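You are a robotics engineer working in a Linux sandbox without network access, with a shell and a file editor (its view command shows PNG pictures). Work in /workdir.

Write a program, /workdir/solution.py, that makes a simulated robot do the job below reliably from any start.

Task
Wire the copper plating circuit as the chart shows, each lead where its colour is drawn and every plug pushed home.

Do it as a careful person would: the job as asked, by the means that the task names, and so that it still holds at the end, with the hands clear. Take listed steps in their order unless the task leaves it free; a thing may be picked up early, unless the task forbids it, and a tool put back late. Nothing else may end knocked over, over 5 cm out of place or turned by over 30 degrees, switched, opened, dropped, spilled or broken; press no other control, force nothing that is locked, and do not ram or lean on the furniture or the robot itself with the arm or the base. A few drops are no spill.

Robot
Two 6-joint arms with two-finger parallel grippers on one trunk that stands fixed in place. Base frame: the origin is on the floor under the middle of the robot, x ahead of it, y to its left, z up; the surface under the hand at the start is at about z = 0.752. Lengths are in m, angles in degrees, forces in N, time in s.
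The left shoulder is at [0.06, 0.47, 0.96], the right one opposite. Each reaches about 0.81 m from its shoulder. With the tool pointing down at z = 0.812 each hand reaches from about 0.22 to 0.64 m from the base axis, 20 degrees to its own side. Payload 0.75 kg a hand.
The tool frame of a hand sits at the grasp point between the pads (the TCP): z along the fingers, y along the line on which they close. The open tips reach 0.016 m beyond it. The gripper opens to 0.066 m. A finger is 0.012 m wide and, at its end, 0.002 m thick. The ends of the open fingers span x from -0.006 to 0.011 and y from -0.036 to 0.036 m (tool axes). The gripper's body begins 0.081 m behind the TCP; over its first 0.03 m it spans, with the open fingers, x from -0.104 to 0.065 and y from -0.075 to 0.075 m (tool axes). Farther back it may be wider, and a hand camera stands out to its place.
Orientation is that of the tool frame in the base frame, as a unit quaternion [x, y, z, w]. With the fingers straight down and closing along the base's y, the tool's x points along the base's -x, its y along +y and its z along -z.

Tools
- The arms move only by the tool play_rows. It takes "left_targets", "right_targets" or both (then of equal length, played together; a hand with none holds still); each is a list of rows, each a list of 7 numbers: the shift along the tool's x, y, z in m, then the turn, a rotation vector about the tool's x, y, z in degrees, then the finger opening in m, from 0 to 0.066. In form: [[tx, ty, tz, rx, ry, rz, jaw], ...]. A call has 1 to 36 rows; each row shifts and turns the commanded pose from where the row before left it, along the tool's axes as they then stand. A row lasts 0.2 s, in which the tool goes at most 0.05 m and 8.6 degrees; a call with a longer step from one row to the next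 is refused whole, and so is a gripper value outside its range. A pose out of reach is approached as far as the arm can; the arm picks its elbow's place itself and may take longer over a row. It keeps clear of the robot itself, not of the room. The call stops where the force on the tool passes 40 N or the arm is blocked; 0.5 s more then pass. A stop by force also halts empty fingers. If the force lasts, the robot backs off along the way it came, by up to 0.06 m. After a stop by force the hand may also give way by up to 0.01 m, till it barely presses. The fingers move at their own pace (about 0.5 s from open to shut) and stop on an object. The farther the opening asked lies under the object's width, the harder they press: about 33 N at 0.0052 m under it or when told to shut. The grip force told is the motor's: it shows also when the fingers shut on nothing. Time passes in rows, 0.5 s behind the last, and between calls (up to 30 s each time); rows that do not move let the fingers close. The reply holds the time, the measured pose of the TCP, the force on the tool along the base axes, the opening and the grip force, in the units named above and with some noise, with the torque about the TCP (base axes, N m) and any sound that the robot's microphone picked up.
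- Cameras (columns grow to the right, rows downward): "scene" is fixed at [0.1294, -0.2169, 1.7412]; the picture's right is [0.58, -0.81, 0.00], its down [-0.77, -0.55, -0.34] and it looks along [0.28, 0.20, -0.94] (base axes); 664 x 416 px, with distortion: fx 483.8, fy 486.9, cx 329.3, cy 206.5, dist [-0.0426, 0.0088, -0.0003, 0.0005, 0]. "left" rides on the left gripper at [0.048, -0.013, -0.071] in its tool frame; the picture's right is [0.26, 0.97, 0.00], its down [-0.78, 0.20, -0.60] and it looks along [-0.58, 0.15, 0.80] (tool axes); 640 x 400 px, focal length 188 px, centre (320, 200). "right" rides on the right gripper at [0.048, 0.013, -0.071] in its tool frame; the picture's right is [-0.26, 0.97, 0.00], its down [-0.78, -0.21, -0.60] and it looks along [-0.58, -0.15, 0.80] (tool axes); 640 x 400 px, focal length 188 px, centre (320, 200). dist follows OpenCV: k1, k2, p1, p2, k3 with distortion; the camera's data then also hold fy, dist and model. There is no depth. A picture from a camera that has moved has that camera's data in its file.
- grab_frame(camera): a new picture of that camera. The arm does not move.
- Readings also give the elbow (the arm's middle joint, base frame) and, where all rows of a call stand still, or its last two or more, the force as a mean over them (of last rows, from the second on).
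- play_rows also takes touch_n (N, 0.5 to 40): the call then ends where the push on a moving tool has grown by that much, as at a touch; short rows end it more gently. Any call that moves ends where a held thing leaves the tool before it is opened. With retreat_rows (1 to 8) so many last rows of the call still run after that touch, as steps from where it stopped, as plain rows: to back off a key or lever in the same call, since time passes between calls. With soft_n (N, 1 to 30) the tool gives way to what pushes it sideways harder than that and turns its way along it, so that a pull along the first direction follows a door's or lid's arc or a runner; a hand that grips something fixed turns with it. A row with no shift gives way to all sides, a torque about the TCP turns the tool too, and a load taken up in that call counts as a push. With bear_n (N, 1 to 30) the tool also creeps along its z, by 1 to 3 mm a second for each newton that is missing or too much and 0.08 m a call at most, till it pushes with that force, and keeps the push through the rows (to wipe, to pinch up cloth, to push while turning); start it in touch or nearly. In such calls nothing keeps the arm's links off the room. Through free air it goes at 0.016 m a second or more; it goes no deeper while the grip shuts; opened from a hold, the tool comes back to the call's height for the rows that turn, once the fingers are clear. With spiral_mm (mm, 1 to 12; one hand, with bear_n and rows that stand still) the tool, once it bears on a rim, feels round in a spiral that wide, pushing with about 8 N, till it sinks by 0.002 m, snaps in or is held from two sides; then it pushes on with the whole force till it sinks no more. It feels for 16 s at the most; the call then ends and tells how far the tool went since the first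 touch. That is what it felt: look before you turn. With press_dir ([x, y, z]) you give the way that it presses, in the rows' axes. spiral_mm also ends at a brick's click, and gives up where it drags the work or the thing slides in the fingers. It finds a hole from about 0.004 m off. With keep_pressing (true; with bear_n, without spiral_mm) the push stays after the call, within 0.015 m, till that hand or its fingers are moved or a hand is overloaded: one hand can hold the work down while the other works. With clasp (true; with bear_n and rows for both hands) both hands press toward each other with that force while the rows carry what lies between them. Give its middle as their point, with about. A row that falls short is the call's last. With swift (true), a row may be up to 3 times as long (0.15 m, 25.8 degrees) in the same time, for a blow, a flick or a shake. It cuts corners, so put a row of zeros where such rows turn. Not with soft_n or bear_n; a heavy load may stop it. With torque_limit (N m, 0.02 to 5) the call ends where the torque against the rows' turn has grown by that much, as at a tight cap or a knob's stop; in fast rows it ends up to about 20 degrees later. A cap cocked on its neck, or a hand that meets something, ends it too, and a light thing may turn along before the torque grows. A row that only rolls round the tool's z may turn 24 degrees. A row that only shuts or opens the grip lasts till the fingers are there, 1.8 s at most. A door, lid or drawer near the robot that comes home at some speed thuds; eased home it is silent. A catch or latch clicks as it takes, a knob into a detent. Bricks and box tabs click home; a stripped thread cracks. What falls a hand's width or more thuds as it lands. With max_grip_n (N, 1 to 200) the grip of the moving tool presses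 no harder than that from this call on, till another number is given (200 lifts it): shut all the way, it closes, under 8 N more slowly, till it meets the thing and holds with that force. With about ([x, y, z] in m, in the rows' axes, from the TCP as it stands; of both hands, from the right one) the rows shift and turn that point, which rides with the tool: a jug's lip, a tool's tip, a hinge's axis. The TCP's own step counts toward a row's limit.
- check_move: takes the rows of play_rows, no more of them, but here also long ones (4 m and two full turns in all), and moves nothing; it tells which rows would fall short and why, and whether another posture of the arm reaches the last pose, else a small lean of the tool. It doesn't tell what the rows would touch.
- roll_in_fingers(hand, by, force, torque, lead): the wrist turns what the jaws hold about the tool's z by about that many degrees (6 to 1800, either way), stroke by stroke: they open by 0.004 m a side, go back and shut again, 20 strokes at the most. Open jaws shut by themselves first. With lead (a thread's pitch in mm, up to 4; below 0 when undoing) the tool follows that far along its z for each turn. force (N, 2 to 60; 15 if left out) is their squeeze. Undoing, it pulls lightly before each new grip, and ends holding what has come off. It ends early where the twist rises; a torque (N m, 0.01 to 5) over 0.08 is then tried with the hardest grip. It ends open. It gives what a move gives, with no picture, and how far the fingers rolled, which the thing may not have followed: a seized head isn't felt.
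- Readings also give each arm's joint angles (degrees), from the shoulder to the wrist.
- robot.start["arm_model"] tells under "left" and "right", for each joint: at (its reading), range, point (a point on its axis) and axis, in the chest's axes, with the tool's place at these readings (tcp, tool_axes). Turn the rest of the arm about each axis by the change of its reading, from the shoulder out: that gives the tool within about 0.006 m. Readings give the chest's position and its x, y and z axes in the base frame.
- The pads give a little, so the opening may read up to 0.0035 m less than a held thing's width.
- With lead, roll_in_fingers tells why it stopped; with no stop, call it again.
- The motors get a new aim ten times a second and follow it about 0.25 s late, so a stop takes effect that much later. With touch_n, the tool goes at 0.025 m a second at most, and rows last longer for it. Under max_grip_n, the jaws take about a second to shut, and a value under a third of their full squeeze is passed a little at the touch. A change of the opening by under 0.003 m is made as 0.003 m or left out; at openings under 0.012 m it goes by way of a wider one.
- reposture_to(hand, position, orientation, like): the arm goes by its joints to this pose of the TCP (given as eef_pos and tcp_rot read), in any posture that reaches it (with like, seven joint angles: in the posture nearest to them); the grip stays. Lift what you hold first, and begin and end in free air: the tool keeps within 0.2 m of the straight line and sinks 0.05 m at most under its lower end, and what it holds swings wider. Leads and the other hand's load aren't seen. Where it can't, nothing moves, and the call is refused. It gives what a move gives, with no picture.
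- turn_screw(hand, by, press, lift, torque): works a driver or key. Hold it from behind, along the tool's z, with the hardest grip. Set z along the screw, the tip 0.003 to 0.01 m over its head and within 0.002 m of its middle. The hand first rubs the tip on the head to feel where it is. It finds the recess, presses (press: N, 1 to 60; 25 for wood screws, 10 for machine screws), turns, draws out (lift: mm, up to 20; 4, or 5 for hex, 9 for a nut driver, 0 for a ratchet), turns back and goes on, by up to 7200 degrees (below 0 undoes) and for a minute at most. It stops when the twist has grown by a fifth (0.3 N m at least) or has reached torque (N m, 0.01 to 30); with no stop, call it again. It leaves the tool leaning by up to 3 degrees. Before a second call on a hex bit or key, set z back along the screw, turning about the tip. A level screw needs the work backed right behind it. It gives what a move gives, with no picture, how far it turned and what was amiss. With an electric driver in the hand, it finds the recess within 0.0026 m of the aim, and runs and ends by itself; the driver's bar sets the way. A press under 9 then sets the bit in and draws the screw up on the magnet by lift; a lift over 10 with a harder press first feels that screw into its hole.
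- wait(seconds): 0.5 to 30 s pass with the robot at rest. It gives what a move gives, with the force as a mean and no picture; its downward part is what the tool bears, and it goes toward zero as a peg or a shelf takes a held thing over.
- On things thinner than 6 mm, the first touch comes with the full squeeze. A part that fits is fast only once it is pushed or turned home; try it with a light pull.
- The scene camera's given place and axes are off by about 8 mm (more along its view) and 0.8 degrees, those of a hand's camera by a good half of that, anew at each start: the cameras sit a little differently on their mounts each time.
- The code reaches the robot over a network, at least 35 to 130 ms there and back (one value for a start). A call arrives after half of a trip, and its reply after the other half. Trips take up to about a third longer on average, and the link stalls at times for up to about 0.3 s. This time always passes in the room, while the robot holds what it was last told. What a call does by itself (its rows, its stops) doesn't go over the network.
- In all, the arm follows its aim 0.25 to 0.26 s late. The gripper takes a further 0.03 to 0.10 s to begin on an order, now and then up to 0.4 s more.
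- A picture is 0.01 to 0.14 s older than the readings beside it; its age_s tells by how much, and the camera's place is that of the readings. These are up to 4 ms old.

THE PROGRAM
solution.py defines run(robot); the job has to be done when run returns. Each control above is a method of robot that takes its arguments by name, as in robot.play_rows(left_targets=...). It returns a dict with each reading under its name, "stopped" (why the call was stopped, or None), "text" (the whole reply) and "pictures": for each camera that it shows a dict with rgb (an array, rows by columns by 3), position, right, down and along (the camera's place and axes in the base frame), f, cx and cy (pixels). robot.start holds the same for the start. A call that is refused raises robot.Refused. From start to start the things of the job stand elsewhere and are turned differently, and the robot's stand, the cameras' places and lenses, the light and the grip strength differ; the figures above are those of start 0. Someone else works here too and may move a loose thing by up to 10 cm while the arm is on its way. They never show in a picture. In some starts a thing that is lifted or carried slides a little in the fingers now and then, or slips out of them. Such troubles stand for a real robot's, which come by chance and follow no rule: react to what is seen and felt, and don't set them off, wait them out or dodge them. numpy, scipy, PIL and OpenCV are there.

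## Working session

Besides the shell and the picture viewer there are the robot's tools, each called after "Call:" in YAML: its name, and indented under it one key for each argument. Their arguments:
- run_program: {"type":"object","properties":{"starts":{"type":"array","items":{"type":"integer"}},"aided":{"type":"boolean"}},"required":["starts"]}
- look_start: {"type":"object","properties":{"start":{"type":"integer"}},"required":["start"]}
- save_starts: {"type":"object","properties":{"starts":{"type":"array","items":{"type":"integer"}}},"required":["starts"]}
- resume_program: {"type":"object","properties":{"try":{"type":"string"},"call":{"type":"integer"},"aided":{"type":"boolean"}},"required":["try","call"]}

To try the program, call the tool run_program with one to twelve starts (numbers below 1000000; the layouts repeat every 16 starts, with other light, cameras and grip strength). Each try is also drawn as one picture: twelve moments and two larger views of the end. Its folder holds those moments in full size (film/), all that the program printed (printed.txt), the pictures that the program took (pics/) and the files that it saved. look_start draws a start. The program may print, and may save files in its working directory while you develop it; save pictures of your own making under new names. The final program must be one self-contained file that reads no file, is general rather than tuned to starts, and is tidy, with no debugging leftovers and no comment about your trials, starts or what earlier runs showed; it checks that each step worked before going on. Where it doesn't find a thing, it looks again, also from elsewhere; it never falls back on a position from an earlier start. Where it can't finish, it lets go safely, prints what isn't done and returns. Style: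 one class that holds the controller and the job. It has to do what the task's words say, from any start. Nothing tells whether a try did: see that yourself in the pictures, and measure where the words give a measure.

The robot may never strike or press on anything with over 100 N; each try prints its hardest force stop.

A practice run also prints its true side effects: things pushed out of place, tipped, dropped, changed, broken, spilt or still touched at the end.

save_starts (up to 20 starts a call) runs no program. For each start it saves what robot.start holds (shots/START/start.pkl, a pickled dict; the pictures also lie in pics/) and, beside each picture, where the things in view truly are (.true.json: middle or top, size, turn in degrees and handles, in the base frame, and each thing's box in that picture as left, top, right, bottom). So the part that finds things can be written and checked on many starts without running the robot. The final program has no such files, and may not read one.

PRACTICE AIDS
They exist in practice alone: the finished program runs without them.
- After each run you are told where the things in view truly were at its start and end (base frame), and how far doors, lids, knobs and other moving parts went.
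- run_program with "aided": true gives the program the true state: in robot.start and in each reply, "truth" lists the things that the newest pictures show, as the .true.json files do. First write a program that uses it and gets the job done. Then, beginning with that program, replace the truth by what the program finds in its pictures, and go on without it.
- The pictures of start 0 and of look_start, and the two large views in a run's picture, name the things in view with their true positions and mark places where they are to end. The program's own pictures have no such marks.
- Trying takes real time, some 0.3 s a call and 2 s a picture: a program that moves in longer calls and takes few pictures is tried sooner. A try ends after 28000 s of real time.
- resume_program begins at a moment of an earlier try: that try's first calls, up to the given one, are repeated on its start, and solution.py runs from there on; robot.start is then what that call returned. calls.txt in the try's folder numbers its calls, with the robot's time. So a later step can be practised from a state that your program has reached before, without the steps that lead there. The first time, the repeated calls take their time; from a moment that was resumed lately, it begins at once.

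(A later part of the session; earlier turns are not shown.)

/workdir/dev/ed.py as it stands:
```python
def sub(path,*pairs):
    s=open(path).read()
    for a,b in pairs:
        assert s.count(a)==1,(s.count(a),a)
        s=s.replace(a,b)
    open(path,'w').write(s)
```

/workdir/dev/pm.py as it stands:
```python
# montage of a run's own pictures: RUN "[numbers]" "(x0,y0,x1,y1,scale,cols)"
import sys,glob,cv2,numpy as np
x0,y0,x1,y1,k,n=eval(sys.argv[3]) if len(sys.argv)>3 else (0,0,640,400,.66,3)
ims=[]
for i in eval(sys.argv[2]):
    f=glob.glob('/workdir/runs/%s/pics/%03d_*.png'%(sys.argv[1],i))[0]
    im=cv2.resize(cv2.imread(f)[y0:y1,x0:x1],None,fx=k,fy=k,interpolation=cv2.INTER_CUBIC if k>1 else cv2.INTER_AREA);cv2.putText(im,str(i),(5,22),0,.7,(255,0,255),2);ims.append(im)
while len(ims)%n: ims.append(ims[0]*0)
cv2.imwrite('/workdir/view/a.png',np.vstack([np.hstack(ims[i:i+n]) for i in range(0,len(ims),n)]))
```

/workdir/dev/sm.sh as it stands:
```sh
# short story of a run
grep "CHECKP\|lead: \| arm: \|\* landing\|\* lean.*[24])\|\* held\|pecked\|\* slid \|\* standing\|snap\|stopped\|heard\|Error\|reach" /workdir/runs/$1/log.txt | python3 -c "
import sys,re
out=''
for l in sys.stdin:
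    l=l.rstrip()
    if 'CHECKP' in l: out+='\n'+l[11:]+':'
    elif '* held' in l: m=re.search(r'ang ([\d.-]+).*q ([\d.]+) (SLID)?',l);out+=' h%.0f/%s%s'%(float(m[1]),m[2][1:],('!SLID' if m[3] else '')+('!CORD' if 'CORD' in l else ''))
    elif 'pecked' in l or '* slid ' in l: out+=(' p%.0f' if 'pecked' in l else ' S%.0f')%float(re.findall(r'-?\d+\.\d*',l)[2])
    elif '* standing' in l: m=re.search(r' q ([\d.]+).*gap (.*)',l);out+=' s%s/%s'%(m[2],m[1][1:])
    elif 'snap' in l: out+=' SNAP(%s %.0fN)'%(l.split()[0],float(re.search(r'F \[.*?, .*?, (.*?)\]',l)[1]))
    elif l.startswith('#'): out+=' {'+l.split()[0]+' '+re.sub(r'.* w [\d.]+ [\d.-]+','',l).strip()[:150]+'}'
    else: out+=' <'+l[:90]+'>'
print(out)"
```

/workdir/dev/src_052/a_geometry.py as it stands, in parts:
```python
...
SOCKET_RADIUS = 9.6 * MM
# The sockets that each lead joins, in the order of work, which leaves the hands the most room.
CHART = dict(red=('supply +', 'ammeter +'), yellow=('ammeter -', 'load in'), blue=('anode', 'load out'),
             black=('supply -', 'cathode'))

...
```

```bash
cd /workdir; python3 dev/pm.py 052_start209 "[101,103,106,110,114,120,123,129,133,138,142,153,155,158,162,165]" "(120,20,520,320,1,4)"; cp view/a.png view/b.png; sed -n 92,160p runs/052_start209/calls.txt | awk '{printf "%s:%s:%s ",$1,$2,$4}'; echo; ls runs/052_start202/pics/*.png | sed 's/.*\///' | tr '\n' ' ' | cut -c1-900; cat runs/052_start202/printed.txt
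```

```text
92:132.1:play_rows 93:133.5:play_rows 94:133.6:grab_frame 95:137.1:play_rows 96:138.9:play_rows 97:141.2:play_rows 98:143.2:play_rows 99:143.2:grab_frame 100:145.0:play_rows 101:146.4:play_rows 102:146.5:grab_frame 103:148.8:play_rows 104:150.6:play_rows 105:152.5:play_rows 106:154.1:play_rows 107:154.2:grab_frame 108:156.0:play_rows 109:157.4:play_rows 110:157.4:grab_frame 111:159.8:play_rows 112:161.6:play_rows 113:163.2:play_rows 114:164.4:play_rows 115:164.5:grab_frame 116:166.4:play_rows 117:167.8:play_rows 118:167.9:grab_frame 119:169.9:play_rows 120:172.1:play_rows 121:173.9:play_rows 122:174.9:play_rows 123:176.5:play_rows 124:177.9:play_rows 125:179.3:play_rows 126:180.1:reposture_to 127:182.2:play_rows 128:182.2:grab_frame 129:184.6:play_rows 130:184.6:grab_frame 131:186.3:play_rows 132:186.4:grab_frame 133:187.8:play_rows 134:188.8:play_rows 135:189.8:play_rows 136:189.9:grab_frame 137:191.8:play_rows 138:193.2:play_rows 139:193.2:grab_frame 140:196.6:play_rows 141:198.2:play_rows 142:199.1:play_rows 143:200.1:play_rows 144:201.7:play_rows 145:203.1:play_rows 146:204.5:play_rows 147:205.3:reposture_to 148:207.6:play_rows 149:207.6:grab_frame 150:209.6:play_rows 151:209.6:grab_frame 152:211.3:play_rows 153:211.3:grab_frame 154:212.7:play_rows 155:213.7:play_rows 156:214.7:play_rows 157:215.7:play_rows 158:215.8:grab_frame 159:217.5:play_rows 160:218.7:play_rows 
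000_left.png 000_right.png 000_scene.png 004_right.png 008_left.png 010_left.png 013_left.png 015_left.png 020_left.png 024_left.png 031_left.png 034_left.png 036_left.png 049_left.png 064_left.png 070_right.png 072_right.png 078_right.png 081_right.png 083_right.png 085_right.png 103_right.png 107_left.png 109_left.png 111_left.png 116_left.png 119_left.png 125_left.png 129_left.png 134_left.png 144_left.png 146_left.png 148_left.png 152_left.png 156_left.png 167_left.png 169_left.png 171_left.png 178_left.png 181_left.png 187_left.png 191_left.png 194_left.png 196_left.png 198_left.png 209_left.png 222_left.png 234_left.png 247_left.png 271_left.png 274_right.png 276_right.png 278_right.png 283_right.png 286_right.png 292_right.png 294_right.png 296_right.png 310_right.png 312_right.png 314_right.png 316_right.png 321_right.png 324_right.png 326_right.png 328_right.png 330_right.png 34
red lead: the fingers did not get the plug
red lead: the left arm was stopped: stopped in row 2 (left hand): the force on the tool passed its limit at 40 N (the readings are from after the stop); the commanded pose is now the measured one
All eight plugs are home.
```

View /workdir/view/b.png

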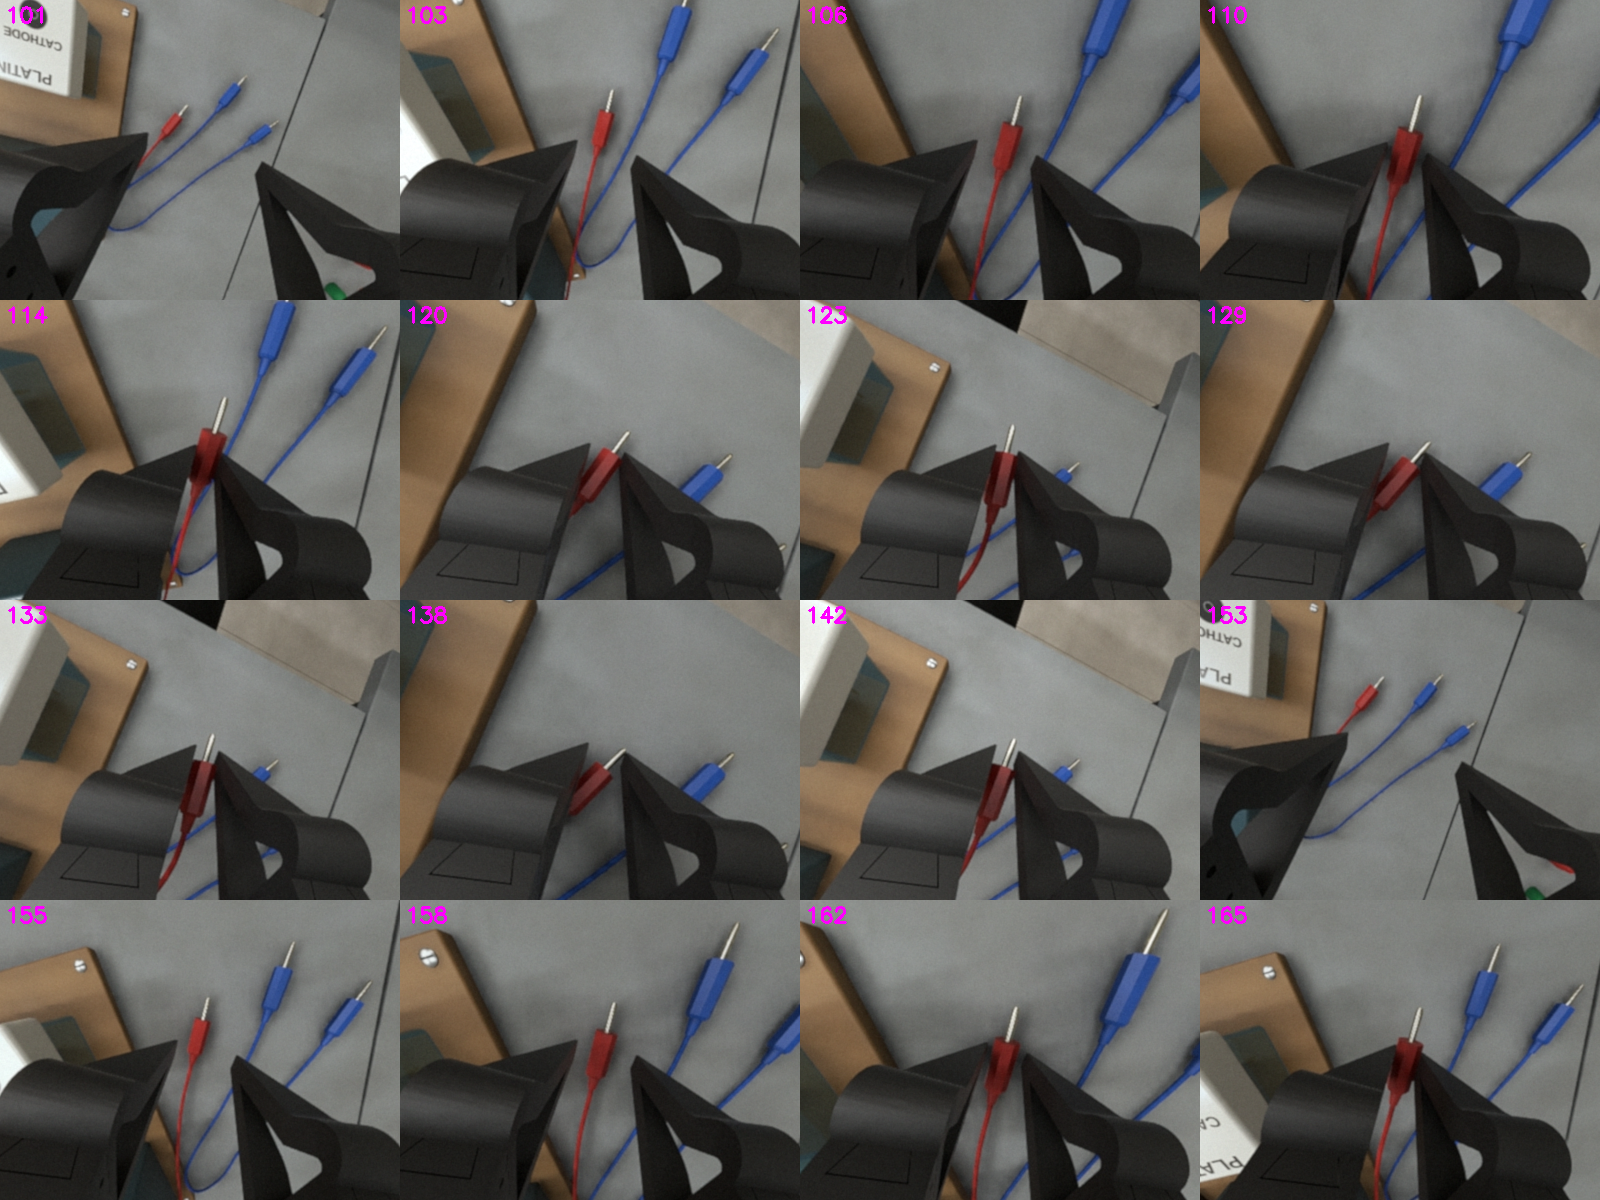

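```bash
cd /workdir; cp solution.py dev/final_052.py; cat dev/ed.py; python3 - <<'E'
import sys; sys.path.insert(0,'dev')
from ed import sub
sub('dev/src/a_geometry.py',("""# The sockets that each lead joins, in the order of work, which leaves the hands the most room.
CHART = dict(red=('supply +', 'ammeter +'), yellow=('ammeter -', 'load in'), blue=('anode', 'load out'),
             black=('supply -', 'cathode'))""","""# The sockets that each lead joins, in the order of work: far ones first, as a wired lead's slack falls to the far side.
CHART = dict(red=('supply +', 'ammeter +'), yellow=('ammeter -', 'load in'), black=('supply -', 'cathode'),
             blue=('anode', 'load out'))"""))
E
sh dev/build.sh; cp dev/head_full.py solution.py
```

```text
def sub(path,*pairs):
    s=open(path).read()
    for a,b in pairs:
        assert s.count(a)==1,(s.count(a),a)
        s=s.replace(a,b)
    open(path,'w').write(s)
```

Call:
run_program:
  starts: [209,202,200,168,194,190]

```text
start 209: the program ran to its end; ended at 1164 s after 835 calls; force stops 1, the hardest at 40 N; side effects: none; picture: runs/053_start209/film.png
truly, at the start (base frame, m): red test lead middle [0.535, 0.163, 0.743]; red banana plug middle [0.388, 0.147, 0.747], turned -83.0 degrees; red banana plug middle [0.407, 0.105, 0.747], turned -80.0 degrees; yellow test lead middle [0.487, -0.371, 0.743]; yellow banana plug middle [0.36, -0.3, 0.747], turned -111.0 degrees; yellow banana plug middle [0.345, -0.341, 0.747], turned -111.0 degrees; blue test lead middle [0.531, 0.173, 0.744]; blue banana plug middle [0.415, 0.241, 0.747], turned -102.0 degrees; blue banana plug middle [0.375, 0.193, 0.747], turned -103.0 degrees; black test lead middle [0.454, -0.437, 0.743];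 black banana plug middle [0.316, -0.392, 0.747], turned -99.0 degrees; black banana plug middle [0.309, -0.436, 0.747], turned -99.0 degrees
truly, at the end (base frame, m): red test lead middle [0.585, -0.116, 0.814]; red banana plug middle [0.515, -0.048, 0.836], turned -89.0 degrees; red banana plug middle [0.515, -0.152, 0.81], turned -44.0 degrees; yellow test lead middle [0.523, -0.193, 0.841]; yellow banana plug middle [0.515, -0.21, 0.81], turned -89.0 degrees; yellow banana plug middle [0.376, -0.21, 0.8], turned -51.0 degrees; blue test lead middle [0.463, -0.107, 0.825]; blue banana plug middle [0.376, -0.048, 0.828], turned -150.0 degrees; blue banana plug middle [0.376, -0.152, 0.8], turned -130.0 degrees; black test lead middle [0.488, -0.06, 0.842]; black banana plug middle [0.515, 0.01, 0.836], turned -78.0 degrees; black banana plug middle [0.376, 0.01, 0.828], turned -104.0 degrees; centrifuge rotor middle [0.385, -0.575, 0.761], turned -90.0 degrees; centrifuge lid middle [0.605, -0.575, 0.777], turned -90.0 degrees; red bottle cap middle [0.565, 0.488, 0.76], turned -90.0 degrees; bench centrifuge middle [0.495, -0.775, 0.796], turned -90.0 degrees
 home 8, calls 835, clock 1164, real 2069 ['red lead: the fingers did not get the plug', 'left arm: the left arm was stopped: stopped in row 2 (left hand): the ', 'red lead: the plug is not to be seen in the fingers', 'red lead: the left arm was stopped: stopped in row 1 (left hand): the ', 'red lead: the right arm was stopped: it met something']

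start 202: the program ran to its end; ended at 749 s after 540 calls; force stops 0; side effects: none; picture: runs/053_start202/film.png
truly, at the start (base frame, m): red test lead middle [0.552, 0.134, 0.742]; red banana plug middle [0.412, 0.154, 0.747], turned -80.0 degrees; red banana plug middle [0.42, 0.111, 0.747], turned -80.0 degrees; yellow test lead middle [0.54, -0.414, 0.742]; yellow banana plug middle [0.428, -0.321, 0.747], turned -121.0 degrees; yellow banana plug middle [0.405, -0.359, 0.747], turned -121.0 degrees; blue test lead middle [0.456, 0.215, 0.743]; blue banana plug middle [0.31, 0.211, 0.747], turned -80.0 degrees; blue banana plug middle [0.318, 0.168, 0.747], turned -80.0 degrees; black test lead middle [0.419, -0.365, 0.747]; black banana plug middle [0.276, -0.384, 0.747], turned -73.0 degrees; black banana plug middle [0.289, -0.426, 0.747], turned -73.0 degrees; centrifuge rotor middle [0.335, -0.575, 0.761], turned -90.0 degrees; wiring chart middle [0.726, 0.007, 0.873], turned -97.0 degrees; centrifuge lid middle [0.555, -0.575, 0.777], turned -90.0 degrees
truly, at the end (base frame, m): red test lead middle [0.536, -0.11, 0.816]; red banana plug middle [0.465, -0.152, 0.812], turned -113.0 degrees; red banana plug middle [0.465, -0.048, 0.836], turned 69.0 degrees; yellow test lead middle [0.446, -0.252, 0.8]; yellow banana plug middle [0.326, -0.21, 0.8], turned 93.0 degrees; yellow banana plug middle [0.465, -0.21, 0.81], turned -88.0 degrees; blue test lead middle [0.417, -0.113, 0.833]; blue banana plug middle [0.326, -0.048, 0.828], turned -120.0 degrees; blue banana plug middle [0.326, -0.152, 0.8], turned -130.0 degrees; black test lead middle [0.447, -0.047, 0.837]; black banana plug middle [0.465, 0.01, 0.836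], turned -79.0 degrees; black banana plug middle [0.326, 0.01, 0.828], turned -59.0 degrees; centrifuge rotor middle [0.335, -0.575, 0.761], turned -90.0 degrees; centrifuge lid middle [0.555, -0.575, 0.777], turned -90.0 degrees; red bottle cap middle [0.515, 0.488, 0.76], turned -90.0 degrees; bench centrifuge middle [0.445, -0.775, 0.796], turned -90.0 degrees
 home 8, calls 540, clock 749, real 1407 ['red lead: the grip on the plug does not suit supply +', 'red lead: the plug is not where it was', 'red lead: the plug is not where it was', 'red lead: no plug was found within reach']

start 200: the program ran to its end; ended at 675 s after 528 calls; force stops 0; side effects: none; picture: runs/053_start200/film.png
truly, at the start (base frame, m): red test lead middle [0.474, 0.199, 0.742]; red banana plug middle [0.341, 0.243, 0.747], turned -110.0 degrees; red banana plug middle [0.326, 0.202, 0.747], turned -110.0 degrees; yellow test lead middle [0.456, -0.26, 0.743]; yellow banana plug middle [0.326, -0.195, 0.747], turned -108.0 degrees; yellow banana plug middle [0.312, -0.237, 0.747], turned -108.0 degrees; blue test lead middle [0.583, 0.28, 0.743]; blue banana plug middle [0.447, 0.331, 0.747], turned -102.0 degrees; blue banana plug middle [0.438, 0.288, 0.747], turned -102.0 degrees; black test lead middle [0.585, -0.339, 0.742]; black banana plug middle [0.445, -0.329, 0.747], turned -96.0 degrees; black banana plug middle [0.44, -0.372, 0.747], turned -96.0 degrees; centrifuge rotor middle [0.385, -0.475, 0.761], turned -90.0 degrees
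truly, at the end (base frame, m): red test lead middle [0.592, -0.006, 0.818]; red banana plug middle [0.515, -0.052, 0.81], turned -120.0 degrees; red banana plug middle [0.515, 0.052, 0.836], turned 91.0 degrees; yellow test lead middle [0.495, -0.163, 0.802]; yellow banana plug middle [0.515, -0.11, 0.81], turned -92.0 degrees; yellow banana plug middle [0.376, -0.11, 0.8], turned -90.0 degrees; blue test lead middle [0.443, 0.044, 0.867]; blue banana plug middle [0.376, 0.052, 0.828], turned -45.0 degrees; blue banana plug middle [0.376, -0.052, 0.8], turned -114.0 degrees; black test lead middle [0.448, 0.093, 0.82]; black banana plug middle [0.515, 0.11, 0.836], turned -49.0 degrees; black banana plug middle [0.376, 0.11, 0.828], turned 76.0 degrees; centrifuge rotor middle [0.385, -0.475, 0.761], turned -90.0 degrees; centrifuge lid middle [0.605, -0.475, 0.777], turned -90.0 degrees; red bottle cap middle [0.565, 0.588, 0.76], turned -90.0 degrees; bench centrifuge middle [0.495, -0.675, 0.796], turned -90.0 degrees
 home 8, calls 528, clock 674, real 1425 []

start 168: the program ran to its end; ended at 514 s after 366 calls; force stops 0; side effects: none; picture: runs/053_start168/film.png
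truly, at the start (base frame, m): red test lead middle [0.474, 0.199, 0.742]; red banana plug middle [0.341, 0.243, 0.747], turned -110.0 degrees; red banana plug middle [0.326, 0.202, 0.747], turned -110.0 degrees; yellow test lead middle [0.456, -0.26, 0.743]; yellow banana plug middle [0.326, -0.195, 0.747], turned -108.0 degrees; yellow banana plug middle [0.312, -0.237, 0.747], turned -108.0 degrees; blue test lead middle [0.583, 0.28, 0.743]; blue banana plug middle [0.447, 0.331, 0.747], turned -102.0 degrees; blue banana plug middle [0.438, 0.288, 0.747], turned -102.0 degrees; black test lead middle [0.585, -0.339, 0.742]; black banana plug middle [0.445, -0.329, 0.747], turned -96.0 degrees; black banana plug middle [0.44, -0.372, 0.747], turned -96.0 degrees; centrifuge rotor middle [0.385, -0.475, 0.761], turned -90.0 degrees
truly, at the end (base frame, m): red test lead middle [0.597, 0.01, 0.82]; red banana plug middle [0.515, -0.052, 0.81], turned -116.0 degrees; red banana plug middle [0.515, 0.052, 0.836], turned 137.0 degrees; yellow test lead middle [0.485, -0.165, 0.81]; yellow banana plug middle [0.515, -0.11, 0.81], turned -91.0 degrees; yellow banana plug middle [0.376, -0.11, 0.8], turned 46.0 degrees; blue test lead middle [0.449, 0.031, 0.879]; blue banana plug middle [0.376, 0.052, 0.828], turned -45.0 degrees; blue banana plug middle [0.376, -0.052, 0.8], turned -113.0 degrees; black test lead middle [0.504, 0.088, 0.844]; black banana plug middle [0.515, 0.11, 0.836], turned -47.0 degrees; black banana plug middle [0.376, 0.11, 0.828], turned 75.0 degrees; centrifuge rotor middle [0.385, -0.475, 0.761], turned -90.0 degrees; centrifuge lid middle [0.605, -0.475, 0.777], turned -90.0 degrees; red bottle cap middle [0.565, 0.588, 0.76], turned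 -90.0 degrees; bench centrifuge middle [0.495, -0.675, 0.796], turned -90.0 degrees
 home 8, calls 366, clock 514, real 963 []

start 194: the program ran to its end; ended at 503 s after 373 calls; force stops 0; side effects: none; picture: runs/053_start194/film.png
truly, at the start (base frame, m): red test lead middle [0.591, 0.305, 0.743]; red banana plug middle [0.452, 0.263, 0.747], turned -64.0 degrees; red banana plug middle [0.471, 0.224, 0.747], turned -65.0 degrees; yellow test lead middle [0.613, -0.201, 0.742]; yellow banana plug middle [0.466, -0.211, 0.747], turned -68.0 degrees; yellow banana plug middle [0.482, -0.252, 0.747], turned -68.0 degrees; blue test lead middle [0.495, 0.3, 0.743]; blue banana plug middle [0.365, 0.33, 0.747], turned -115.0 degrees; blue banana plug middle [0.346, 0.29, 0.747], turned -114.0 degrees; black test lead middle [0.541, -0.289, 0.743]; black banana plug middle [0.397, -0.274, 0.747], turned -87.0 degrees; black banana plug middle [0.399, -0.318, 0.747], turned -87.0 degrees; centrifuge rotor middle [0.385, -0.475, 0.761], turned -90.0 degrees
truly, at the end (base frame, m): red test lead middle [0.596, 0.002, 0.814]; red banana plug middle [0.515, 0.052, 0.836], turned -154.0 degrees; red banana plug middle [0.515, -0.052, 0.81], turned -114.0 degrees; yellow test lead middle [0.491, -0.164, 0.802]; yellow banana plug middle [0.515, -0.11, 0.809], turned -92.0 degrees; yellow banana plug middle [0.376, -0.11, 0.8], turned -20.0 degrees; blue test lead middle [0.437, 0.047, 0.82]; blue banana plug middle [0.376, 0.052, 0.828], turned -136.0 degrees; blue banana plug middle [0.376, -0.052, 0.8], turned -110.0 degrees; black test lead middle [0.487, 0.068, 0.835]; black banana plug middle [0.515, 0.11, 0.836], turned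 -49.0 degrees; black banana plug middle [0.376, 0.11, 0.828], turned 123.0 degrees; centrifuge rotor middle [0.385, -0.475, 0.761], turned -90.0 degrees; centrifuge lid middle [0.605, -0.475, 0.777], turned -90.0 degrees; red bottle cap middle [0.565, 0.588, 0.76], turned -90.0 degrees; bench centrifuge middle [0.495, -0.675, 0.796], turned -90.0 degrees
 home 8, calls 373, clock 503, real 996 []

start 190: the program ran to its end; ended at 590 s after 412 calls; force stops 0; side effects: none; picture: runs/053_start190/film.png
truly, at the start (base frame, m): red test lead middle [0.428, 0.114, 0.743]; red banana plug middle [0.284, 0.089, 0.747], turned -72.0 degrees; red banana plug middle [0.298, 0.047, 0.747], turned -72.0 degrees; yellow test lead middle [0.526, -0.362, 0.743]; yellow banana plug middle [0.381, -0.348, 0.747], turned -85.0 degrees; yellow banana plug middle [0.384, -0.392, 0.747], turned -82.0 degrees; blue test lead middle [0.515, 0.153, 0.743]; blue banana plug middle [0.371, 0.173, 0.747], turned -89.0 degrees; blue banana plug middle [0.371, 0.135, 0.747], turned -88.0 degrees; black test lead middle [0.448, -0.376, 0.743]; black banana plug middle [0.301, -0.368, 0.747], turned -86.0 degrees; black banana plug middle [0.31, -0.412, 0.747], turned -87.0 degrees; wiring chart middle [0.731, -0.263, 0.873], turned -87.0 degrees; centrifuge rotor middle [0.335, -0.625, 0.761], turned -90.0 degrees; centrifuge lid middle [0.555, -0.625, 0.777], turned -90.0 degrees
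truly, at the end (base frame, m): red test lead middle [0.543, -0.134, 0.819]; red banana plug middle [0.465, -0.202, 0.81], turned -119.0 degrees; red banana plug middle [0.465, -0.098, 0.836], turned 106.0 degrees; yellow test lead middle [0.453, -0.313, 0.803]; yellow banana plug middle [0.465, -0.26, 0.81], turned -104.0 degrees; yellow banana plug middle [0.326, -0.26, 0.8], turned -55.0 degrees; blue test lead middle [0.344, -0.118, 0.826]; blue banana plug middle [0.326, -0.202, 0.8], turned 66.0 degrees; blue banana plug middle [0.326, -0.098, 0.828], turned 73.0 degrees; black test lead middle [0.449, -0.1, 0.839]; black banana plug middle [0.465, -0.04, 0.836], turned -90.0 degrees; black banana plug middle [0.326, -0.04, 0.828], turned -90.0 degrees; centrifuge rotor middle [0.335, -0.625, 0.761], turned -90.0 degrees; centrifuge lid middle [0.555, -0.625, 0.777], turned -90.0 degrees; red bottle cap middle [0.515, 0.438, 0.76], turned -90.0 degrees; bench centrifuge middle [0.445, -0.825, 0.796], turned -90.0 degrees
 home 8, calls 412, clock 590, real 1192 []
```

```bash
cd /workdir; cp dev/final_052.py solution.py; for r in 209 202 200 168 194 190; do echo; echo == $r; sh dev/sm.sh 053_start$r | cut -c1-1100; done
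```

```text
== 209

red 6: h54/.58 <  * landing [-80. 240.   0.]> h54/.60 h55/.57 h56/.58 p-5 s9.1/.68
red 41: s8.7/.63 s8.7/.68 h52/.44 h51/.52 h51/.55 h51/.56 p-6 SNAP(#74 17N) s0.7/.60
red 78: h81/.59 h54/.55 <red lead: the fingers did not get the plug> {#107 stopped in row 2 (left hand): the held thing left the tool; the commanded pose is now the measured one ['stopped in row 2 (left hand): the held thing } <left arm: the left arm was stopped: stopped in row 2 (left hand): the held thing left the >
red 107: h81/.60 h54/.58 h53/.06 <red lead: the plug is not to be seen in the fingers>
red 145: h80/.62 {#161 {'max_grip_n': 200} stopped in row 1 (left hand): the force on the tool passed its limit at 40 N (the readings are from after the stop); the commanded} <red lead: the left arm was stopped: stopped in row 1 (left hand): the force on the tool pa>
red 166: s0.9/.57 s1.0/.55 {#184 ['heard: pop', 'stops so far: 1, the hardest at 40 N']} h54/.43 <  * landing [ -90. -310.    0.]> h52/.37 h52/.40 h56/.41 p-7 <red lead: the right arm was stopped: it met something>
yellow 222: h54/.58 <  * landing [ -90. -220.    0.]> h55/.42 h56/.46 h54/.47 p-6 SNAP(#261 13N) s0.3/.69
yellow 265: h54/.57 h55/.47 h56/.44 h57/.46 p-8 SNAP(#300 8N) s0.2/.52
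black 304: h56/.63 <  * landing [-100. -220.    0.]> h57/.65 h57/.65 h58/.67 p-5 SNAP(#346 17N) s1.0/.81
black 350: h71/.64 h56/.66 h59/.55 h59/.57 h58/.59 p-8 SNAP(#403 18N) s-0.2/.56
blue 407: h54/.45 h54/.46 h55/.43 h55/.42 p-5 SNAP(#440 16N) s0.8/.41
blue 444: h65/.46 h65/.30 h65/.31 h65/.37 p-0 h66/.39 p-5 SNAP(#492 10N) s1.2/.49
red 502: <  * lean (85, -24)> <red lead: the plug is not where it was>
red 517: <  * lean (85, -24)> <red lead: the plug is not where it was>
red 533: s2.2/.59 s1.1/.58 {#552 ['heard: pop', 'stops so far: 1, the hardest at 40 N']} h53/.53 <  * landing [ -70. -300.    0.]> h55/.48 h53/.48 h54/.49 p-5 SNAP(#584 18N) s0.4/.55
red 588: <  * lean (85, -24)> <red lead: the plug is not where it was>
red 604: s1.3/.58 s0.4/.58 {#646 ['heard: pop', 'stops so far: 1, the hardest at 40 N']} h53/.43 <  * landing [ -60. -310.    0.]> h50/.45!CORD h49/.47 h48/.47 p0 h50/.58 p1 h50/.46 p0 h51/.40 p1 h51/.34 p1 h52/.32 h53/.47!CORD h54/.48 h53/.47 p-9 SNAP(#735 14N) s1.1/.52
red 739: <  * lean (85, -24)> <red lead: the plug is not where it was>
red 760: <  * lean (85, -24)> <red lead: the plug is not where it was>
red 775: h55/.57 h58/.37!CORD h59/.37!CORD h60/.40 p-5 SNAP(#825 17N) s1.1/.45

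== 202

red 6: h59/.56 <  * landing [-60. 230.   0.]> h62/.51 h64/.54 <red lead: the grip on the plug does not suit supply +>
red 34: <red lead: the plug is not where it was>
red 40: <red lead: the plug is not where it was>
red 48: <red lead: no plug was found within reach>
yellow 73: h53/.65 <  * landing [-110. -220.    0.]> h53/.58 h54/.56 h55/.56 p-5 SNAP(#104 10N) s0.9/.64
yellow 108: h50/.61!SLID h49/.49 h49/.47!CORD h49/.43 p-5 s8.8/.54
yellow 138: s8.5/.59 s8.8/.52 SNAP(#154 24N) s2.2/.46
black 158: h54/.71 h54/.74 h55/.70 h55/.67 p-10 SNAP(#192 14N) s-0.4/.78
black 196: h70/.71 h56/.72 h56/.62 h59/.68 h61/.70 p1 h61/.60 p-5 SNAP(#246 11N) s0.5/.76
blue 250: h53/.49 h52/.36 h54/.41 h53/.43 p-5 SNAP(#284 17N) s1.1/.42
blue 288: h66/.54 h67/.36 h67/.39!CORD h67/.40 p-5 SNAP(#333 16N) s1.3/.59
red 343: h51/.35 <  * landing [-70. 250.   0.]> h49/.32!CORD h49/.33 h50/.34 p2 h50/.38 p-5 s10.5/.71
red 394: s11.2/.68 s10.5/.67 h52/.54 h54/.56 h54/.52!CORD h54/.54 p-5 SNAP(#425 23N) s3.0/.65
red 429: s3.6/.60 s3.1/.67 {#442 ['heard: pop']} h55/.47 h56/.58 h55/.57 h56/.55 p-6 SNAP(#463 18N) s2.6/.63
red 467: h79/.60 h53/.58 h53/.44 h52/.42 h52/.46 p-5 SNAP(#529 28N) s0.7/.62

== 200

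red 6: h53/.66 <  * landing [-70. 240.   0.]> h53/.59 h53/.60 h53/.61 p-5 SNAP(#41 15N) s0.7/.62
red 45: h53/.64 h54/.47 h54/.50 h54/.52 p-9 SNAP(#76 14N) s1.0/.63
yellow 80: h53/.60 <  * landing [ -70. -250.    0.]> h54/.49 h54/.48 h54/.46 p-5 SNAP(#114 12N) s1.0/.63
yellow 118: h56/.60 h57/.44 h57/.41 h56/.44 p-6 SNAP(#150 22N) s1.8/.52
black 154: h56/.70 <  * landing [ -70. -250.    0.]> h61/.64 h61/.62 h61/.61 p-5 s7.9/.76
black 188: s5.8/.60 s7.5/.61 h52/.63 h54/.48 h54/.48 h51/.52 p-6 SNAP(#214 14N) s0.6/.72
black 218: h70/.64 h52/.70 h53/.60 h54/.60 h54/.61 p-11 SNAP(#262 14N) s-0.3/.71
blue 266: h53/.52 h53/.55 h52/.53 h52/.50 p-4 SNAP(#296 15N) s1.5/.45
blue 300: h64/.61 h64/.41 h62/.44 h62/.46 p-5 SNAP(#332 15N) s0.8/.60
red 342: s2.2/.60 s1.7/.61 s2.2/.66
red 380: s2.7/.62 s1.9/.63 s2.4/.64
red 417: s2.8/.62 s2.3/.64 s1.8/.64
red 453: s2.5/.61 s2.0/.63 s2.1/.64
red 484: s2.7/.57 s2.0/.61 s1.4/.62

== 168

red 6: h54/.64 <  * landing [-70. 240.   0.]> h54/.53 h56/.57 h58/.57 p-5 SNAP(#41 14N) s0.6/.64
red 45: h53/.66 h53/.45 h53/.47 h52/.52 p-5 SNAP(#78 19N) s0.9/.63
yellow 82: h54/.66 h53/.53 h57/.57!SLID h56/.58 p-8 SNAP(#117 17N) s0.9/.69
yellow 121: h54/.66 h54/.44 h53/.50 h52/.50 p-8 SNAP(#150 15N) s0.2/.56
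black 154: h53/.72 h59/.63 h60/.68 h60/.68 p1 h60/.62 p-5 s7.7/.83
black 197: s5.6/.61 s7.3/.59 h53/.66 h50/.61 h53/.61 h54/.60 p-5 SNAP(#225 10N) s0.7/.75
black 229: h82/.74 h51/.69 h54/.66 h54/.63 h55/.66 p-5 SNAP(#278 16N) s0.5/.68
blue 282: h53/.50 h56/.58 h56/.57 h56/.54 p-5 SNAP(#313 14N) s1.3/.49
blue 317: h77/.64 h48/.53 h49/.52 h48/.50 h48/.45 p-6 SNAP(#355 9N) s1.9/.53

== 194

red 6: h52/.68 <  * landing [-70. 240.   0.]> h52/.57 h53/.58 h52/.55 p-5 SNAP(#41 12N) s1.0/.64
red 45: h64/.67 h66/.50 h66/.51 h66/.51 p-6 SNAP(#75 12N) s-1.0/.54
yellow 79: h69/.70 h52/.65!SLID <  * landing [ -70. -230.    0.]> h54/.53 h54/.56 h52/.59 p-5 SNAP(#124 17N) s0.6/.66
yellow 128: h61/.57 h63/.52 h62/.51!CORD h61/.50 p-0 h62/.49 p-0 h62/.48 p-0 h62/.49 p-5 SNAP(#189 15N) s0.4/.60
black 193: h54/.71 h55/.65 h54/.65 h54/.67 p-5 s7.6/.82
black 224: s5.8/.66 s8.0/.69 h54/.68 h53/.55 h53/.63 h54/.62 p-5 SNAP(#250 12N) s0.5/.76
black 254: h83/.74 h53/.73 h52/.69 h50/.69 h55/.66 p-5 SNAP(#295 14N) s-1.1/.63
blue 299: h53/.58 h54/.58 h53/.53 h53/.55 p-5 SNAP(#330 8N) s1.4/.50
blue 334: h65/.65 h64/.40 h64/.45!CORD h64/.47 p-6 SNAP(#362 8N) s0.6/.52

== 190

red 6: h57/.62 <  * landing [-70. 240.   0.]> h58/.47 h59/.48 h60/.51 p-5 s7.2/.78
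red 41: s8.4/.65 s7.5/.68 h52/.51 h50/.45 h50/.49 h52/.51 p-5 SNAP(#70 12N) s0.6/.58
red 74: h53/.66 h56/.49 h58/.51 h59/.57 p-5 SNAP(#108 13N) s0.6/.65
yellow 112: h56/.52 <  * landing [ -60. -300.    0.]> h56/.49 h58/.48 h61/.51 p-6 SNAP(#144 12N) s0.8/.67
yellow 148: h54/.62 h54/.66 h55/.64 h55/.66 p-6 SNAP(#176 9N) s-0.0/.57
black 180: h55/.69 h54/.61 h55/.60 h55/.58!CORD h55/.59 h54/.60 h54/.61!CORD h54/.53 h54/.56 h55/.56!CORD h55/.58 h55/.58!CORD h55/.57!CORD p-6 SNAP(#237 26N) s-0.6/.79
black 241: h87/.67 h54/.66 h56/.60 h56/.65 h56/.65 p-5 SNAP(#282 13N) s-1.3/.63
blue 286: h55/.53 h58/.40 h62/.47 h63/.52 p-10 s7.2/.59
blue 318: s8.4/.48 s7.3/.51 h52/.46 h52/.46 h52/.46 h53/.46 p-5 SNAP(#344 14N) s1.4/.45
blue 348: h74/.62 h54/.60!SLID h54/.50!CORD h54/.48!CORD h53/.47 p-5 s7.6/.47
blue 388: s7.2/.56 s9.0/.47 SNAP(#402 12N) s0.8/.50
```

```bash
cd /workdir; cat dev/mont.py; awk '/CHECKPOINT red 6/,/CHECKPOINT yellow/' runs/053_start202/log.txt | cut -c1-210 | head -120
```

```text
import sys,pickle; sys.path.insert(0,'/workdir/dev')
from dbg import *
V=pickle.load(open(sys.argv[1]+'/views.pkl','rb'));idx=eval(sys.argv[2]);crop=eval(sys.argv[3]) if len(sys.argv)>3 else (0,0,640,400,1,3)
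x0,y0,x1,y1,k,n=crop
ims=[]
for i in idx:
    im=cv2.resize(V[i]['pic']['rgb'][y0:y1,x0:x1],None,fx=k,fy=k,interpolation=cv2.INTER_CUBIC);cv2.putText(im,str(i),(5,22),0,.7,(255,0,255),2);ims.append(im)
while len(ims)%n: ims.append(ims[0]*0)
cv2.imwrite('/workdir/view/a.png',np.vstack([np.hstack(ims[i:i+n]) for i in range(0,len(ims),n)])[:,:,::-1])
CHECKPOINT red 6
#7 left 3 t 18.7 at [-19.6 260.8 172.2] lag [-0.  -0.7  0.2 -0.1  0.2  0.2] F [-5.5, 3.3, -0.6] w 0.0659 0.1   
#8 look 2 left True q 0.43 n 0 s 0.3 [-0.5  0.2  0.8] [-0.1  0.1  0.1]
  * seen red [-18.6 252.8   6.3] yaw 9.7 pitch 0.0 q 0.58 sh 1.00 like 0.95 0 0.00
  * seen red [ -9.3 208.7   6.3] yaw 10.6 pitch -0.0 q 0.72 sh 0.80 like 0.87 0 0.02
  * lean (57, 0)
#9 left 6 t 21.0 at [  4.8 257.8  85.1] lag [-0.  -1.   1.2 -0.1 -0.5  0.4] F [-9.9, 5.6, 0.4] w 0.034 0.3   
#10 look 3 left True q 0.46 n 0 s 1.8 [-4.  -0.5 -0.7] [0.2 0.1 0.1]
  * hover red [-17.9 252.8   5.8] yaw 10.2 pitch 0.0 q 0.76 sh 1.00 like 1.00 red [-17.9 252.8   6. ] yaw 10.2 pitch 0.0 q 0.76 sh 1.00 like 1.00
  * lean (57, 0)
#11 left 4 t 22.8 at [  4.7 256.4  37. ] lag [-0.2 -0.7 -0.4 -0.4  0.2  0.2] F [2.8, -1.4, 2.1] w 0.034 0.0   
#12 look 4 left False None
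  * hover red [-18.6 255.9   5.3] yaw 10.4 pitch 0.0 q 0.73 sh 1.00 like 1.00 red [-18.5 255.9   5.5] yaw 10.4 pitch 0.0 q 0.73 sh 1.00 like 1.00
#13 left 3 t 24.3 at [  6.1 260.6  27.3] lag [-0.1 -0.7 -0.1 -0.7 -0.1  0.3] F [2.7, -1.5, 1.6] w 0.023 0.1   
#14 left 2 t 25.3 at [  5.7 261.   18.4] lag [ 0.  -0.3  0.  -0.5  0.5  0.3] F [-9.2, 6.0, 2.8] w 0.023 0.1   
#15 left 2 t 26.4 at [  6.3 259.3  14.3] lag [-0.  -1.1  0.3 -0.3 -0.3  0. ] F [-4.6, 5.3, 4.0] w 0.0232 0.1   
#16 look 5 left False None
  * hover red [-19.  256.6   5.2] yaw 10.5 pitch 0.0 q 0.63 sh 0.95 like 0.88 red [-18.9 256.5   5.7] yaw 10.4 pitch 0.1 q 0.63 sh 0.95 like 0.88 red [-10.6 212.    6.5] yaw 10.6 pitch 0.1 q 0.76 sh 0.58 like 0
  * aside [1.3]
#17 left 4 t 28.3 at [  6.  258.9  14.1] lag [ 0.  -0.8  0.  -0.6  0.  -0.1] F [-4.6, 1.9, 5.0] w 0.0122 33.1 {'max_grip_n': 200}  
  * expected red [16.3  0.  21.1] ang 57.4 lean 0.0 q 0.00
#18 left 4 t 29.7 at [  5.3 258.8  71.9] lag [ 0.1  2.   0.4 -0.4 -0.4  0.5] F [-1.3, 1.0, -3.3] w 0.0122 33.1   
#19 look 6 left True q 0.38 n 0 s 1.0 [-2.4 -1.2 -0.3] [0.1 0.2 0.2]
  * held red [16.9  0.1 20.4] ang 59.3 lean -0.8 q 0.56  0.56 0.56 
  * landing [-60. 230.   0.]
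#20 left 24 t 36.1 at [ 10.8 262.7 519.5] lag [ 0.5 -0.9  0.8 -0.7 -0.1 -0. ] F [-6.6, 6.1, -9.3] w 0.0122 32.9   
#21 left 15 t 39.8 at [-104.8  266.7  527.5] lag [-0.2  0.   0.6  0.  -0.6 -0.2] F [2.8, -5.3, 5.9] w 0.0122 33.4   
#22 left 21 t 44.7 at [ 30.8 264.3 270.7] lag [ 0.2 -1.1 -0.1 -0.7  0.3  0.3] F [0.5, -0.6, 1.3] w 0.0122 33.2   
#23 left 14 t 48.1 at [ 37.4  52.2 166. ] lag [-0.1 -0.3 -0.  -0.4  0.6  0.2] F [-3.3, 7.4, 1.9] w 0.0122 33.2   
#24 look 7 left True q 0.51 n 0 s 2.5 [-5.2  1.1 -5.4] [ 0.4 -1.3 -1. ]
  * held red [17.3  0.5 19.5] ang 61.8 lean 0.7 q 0.51  0.51 0.51 
#25 left 5 t 50.7 at [ 38.3  51.7 149. ] lag [-0.2 -0.5 -0.9 -0.9  0.2  0.8] F [-0.6, -1.2, 2.1] w 0.0122 32.6   
#26 look 8 left True q 0.44 n 0 s 0.2 [-0.7 -0.2 -0.1] [-0.1  0.   0.1]
  * held red [17.8  0.2 18.9] ang 63.5 lean 0.3 q 0.54  0.54 0.52 
red lead: the grip on the plug does not suit supply +
#27 left 3 t 53.1 at [ 39.1  52.9 178.6] lag [-0.   1.7  0.5  0.1 -0.1 -0.1] F [0.0, 0.6, -2.3] w 0.0122 32.9   
#28 left 22 t 58.3 at [-17.9 237.1  69.8] lag [-0.2 -1.   0.7 -0.1 -0.2 -0.2] F [-7.1, 4.5, 0.4] w 0.0122 33.0   
#29 left 6 t 60.2 at [-17.1 236.1  27.9] lag [-0.1 -2.   0.3 -0.8  1.3  0.2] F [-9.4, 8.6, 17.5] w 0.0122 32.8   
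#30 left 2 t 61.2 at [-16.8 235.3  28.5] lag [ 0.1  0.6 -0.2 -0.4  0.2  0.1] F [-1.7, 2.2, -1.0] w 0.0122 32.4   
#31 left 4 t 62.9 at [-16.5 234.8  28.5] lag [ 0.1  0.6 -0.1 -0.5 -0.   0.3] F [3.0, -2.0, 0.1] w 0.0281 0.0 {'max_grip_n': 200}  
#32 left 4 t 64.3 at [ -2.1 241.2  69.7] lag [-0.2  1.8  0.5 -0.5 -0.1 -0.1] F [-2.0, 1.4, -2.2] w 0.0281 0.1   
#33 left 4 t 65.8 at [ -2.3 241.8 110.8] lag [-0.   1.6  0.7 -0.6 -0.1  0.3] F [-1.7, 0.4, -3.0] w 0.0281 0.1   
CHECKPOINT red 34
#35 left 5 t 68.3 at [-21.5 261.2 162.7] lag [ 0.1  2.6 -0.3  0.1 -0.  -0.1] F [7.6, -5.1, 0.0] w 0.0659 0.0   
#36 look 9 left True q 0.49 n 0 s 0.5 [-0.1 -0.1  1.1] [-0.   0.   0.1]
  * seen red [-39.8 224.4   6.6] yaw 20.6 pitch -0.0 q 0.52 sh 1.00 like 0.77 0 0.07
  * lean (53, 0)
#37 left 6 t 70.6 at [-19.3 235.8  74.3] lag [-0.2  0.5  0.6  0.4  0.3  0.1] F [-6.4, 3.7, 1.0] w 0.034 0.1   
#38 look 10 left True q 0.41 n 0 s 0.1 [-0.2 -0.   0.1] [ 0.  -0.   0.1]
  * hover red [-41.6 228.    7.1] yaw 19.4 pitch 0.0 q 0.43 sh 1.00 like 0.58
red lead: the plug is not where it was
#39 left 4 t 72.4 at [-21.  237.  105.7] lag [-0.1  2.7  0.8  0.3 -0.4  0. ] F [-1.6, 0.9, -2.6] w 0.034 0.0   
CHECKPOINT red 40
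#41 left 6 t 75.2 at [-20.4 260.9 162.6] lag [ 0.2  2.7 -0.4 -0.2  0.3 -0.3] F [8.4, -5.0, -0.1] w 0.0659 0.1   
#42 look 11 left True q 0.50 n 0 s 0.4 [ 0.1 -0.2  0.8] [-0.   0.   0.1]
  * seen red [-40.  224.6   6.6] yaw 20.2 pitch -0.0 q 0.52 sh 1.00 like 0.76 1 0.07
  * lean (53, 0)
#43 left 6 t 77.5 at [-19.8 236.7  74.2] lag [-0.1  0.2  1.2  0.4 -0.1  0.5] F [-7.5, 4.4, 0.8] w 0.034 0.0   
#44 look 12 left True q 0.44 n 0 s 0.1 [-0.  -0.1 -0.3] [-0.  -0.1  0.1]
  * hover red [-41.4 227.8   6.9] yaw 19.5 pitch -0.0 q 0.41 sh 1.00 like 0.58 red [-44.6 225.9   7. ] yaw 23.5 pitch -0.1 q 0.44 sh 1.00 like 0.69
  * lean (53, 0)
#45 left 4 t 79.2 at [-24.9 238.5  30.9] lag [-0.1  0.4 -0.2  0.5  0.2 -0.4] F [2.4, -2.0, 1.8] w 0.034 0.1   
#46 look 13 left False None
  * hover red [-45.4 226.5   7.6] yaw 23.7 pitch -0.1 q 0.34 sh 1.00 like 0.67
red lead: the plug is not where it was
#47 left 4 t 81.0 at [-27.6 240.5  63.1] lag [ 0.   2.5  0.2 -0.  -0.5  0.2] F [7.8, -5.0, -2.9] w 0.034 0.0   
CHECKPOINT red 48
#49 left 6 t 83.8 at [-20.  262.3 163.2] lag [ 0.3  2.5  0.6 -0.  -0.3  0.2] F [1.0, -0.4, -2.6] w 0.0659 0.0   
#50 look 14 left True q 0.52 n 0 s 0.3 [-0.1 -0.   0.8] [-0.1  0.   0. ]
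  * seen red [-39.1 224.6   6.6] yaw 19.2 pitch -0.0 q 0.52 sh 1.00 like 0.75 2 0.04
#51 left 7 t 86.2 at [ 28.6 301.8 160.8] lag [-0.1  0.3 -0.2 -0.1  0.3  0.1] F [-0.4, -0.4, 1.7] w 0.0659 0.2   
#52 look 15 left True q 0.42 n 0 s 0.5 [-0.9 -0.  -0.1] [ 0.  -0.1 -0.1]
  * seen red [-43.5 220.8   6.8] yaw 20.5 pitch 0.0 q 0.50 sh 1.00 like 0.79 2 0.07
#53 left 10 t 89.3 at [-101.6  340.7  142.6] lag [ 0.   0.3 -0.2  0.3 -0.1 -0.1] F [2.0, -0.5, 2.2] w 0.0659 0.0   
#54 look 16 left True q 0.47 n 0 s 0.5 [-0.1  0.4  0.9] [-0.1  0.1 -0.1]
#55 left 16 t 93.5 at [-81.4 122.1 207.3] lag [ 0.2  0.1  1.4 -0.2 -0.4  0.1] F [-7.5, 9.6, -3.1] w 0.0659 0.0   
#56 look 17 left True q 0.47 n 0 s 1.3 [-0.1 -0.6  0.7] [-0.1  0.4  0. ]
  * seen red [-34.5 232.9   6.6] yaw 21.6 pitch -0.0 q 0.55 sh 0.84 like 0.57 2 0.18
#57 left 5 t 95.8 at [ 10.1 149.1 209.1] lag [-0.2  0.3  1.  -0.2 -0.1 -0.1] F [-9.1, 9.1, -3.7] w 0.0659 0.1   
#58 look 18 left True q 0.50 n 0 s 0.7 [-1.  -0.6  0.3] [0.  0.2 0. ]
  * seen red [-38.4 231.9   6.5] yaw 23.2 pitch -0.1 q 0.59 sh 1.00 like 0.66 2 0.17
  * seen red [-40.4 226.9   6.5] yaw -2.6 pitch -0.0 q 0.50 sh 1.00 like 0.73 2 0.09
#59 left 6 t 98.1 at [-132.3  100.8  189.4] lag [-0.1  2.5  0.4  0.4 -0.2  0.3] F [6.9, -10.3, 1.1] w 0.0659 0.0   
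#60 look 19 left True q 0.56 n 0 s 1.5 [ 0.9 -0.7  0.2] [-0.2  0.3  0.1]
  * seen red [-29.7 235.4   6.6] yaw 22.8 pitch -0.1 q 0.66 sh 1.00 like 0.63 2 0.16
#61 left 13 t 101.9 at [-101.1  360.1  281. ] lag [-0.2  1.8 -0.1 -0.3  0.1 -0.2] F [4.4, -4.6, 2.3] w 0.0659 0.1   
#62 right 11 t 104.8 at [ -23.3 -257.3  169.4] lag [ 0.  -0.8  0.9 -0.1 -0.3 -0.2] F [-4.4, -1.7, -0.1] w 0.0659 0.1   
#63 look 20 right True q 0.50 n 0 s 0.2 [-0.2 -0.4  0.2] [0.  0.2 0.1]
#64 right 7 t 107.2 at [  29.8 -300.6  169.7] lag [-0.2 -0.5 -0.6  0.7  0.6 -0.3] F [0.8, 0.0, 2.0] w 0.0659 0.1   
#65 look 21 right True q 0.43 n 0 s 0.4 [ 1.   0.6 -0.3] [-0.2  0.1  0. ]
#66 right 9 t 110.1 at [-102.2 -337.9  148.2] lag [ 0.2 -0.6 -0.2  0.4 -0.4  0.1] F [0.7, -0.3, 1.6] w 0.0659 0.0   
#67 look 22 right True q 0.43 n 0 s 0.3 [ 0.2 -1.5  0.4] [ 0.1  0.  -0.1]
#68 right 13 t 113.7 at [-40.5 -80.5 219.1] lag [-0.2 -0.4  0.2 -0.1  0.1 -0.2] F [-4.4, -3.4, -1.7] w 0.0659 0.1   
#69 look 23 right True q 0.60 n 0 s 1.1 [ 1.   0.9 -1.7] [-0.1 -0.2 -0. ]
  * seen red [-39.5 231.    6.2] yaw -3.2 pitch -0.2 q 0.60 sh 1.00 like 0.86 2 0.01
#70 right 5 t 115.9 at [ 61.1 -99.8 218.4] lag [ 0.1 -0.2 -0.1  0.3  0.5  0. ] F [-6.9, -3.7, -0.7] w 0.0659 0.0   
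#71 look 24 right True q 0.53 n 0 s 0.7 [ 0.6  0.9 -0.2] [-0.1 -0.2 -0.2]
#72 right 10 t 118.9 at [-128.4  -98.6  203.5] lag [-0.1  1.3 -0.6 -0.3  0.2 -0.1] F [5.0, 3.8, 0.3] w 0.0659 0.3   
#73 look 25 right True q 0.69 n 0 s 0.3 [-0.3 -0.2 -0.9] [-0.  0.  0.]
red lead: no plug was found within reach
CHECKPOINT yellow 73
```

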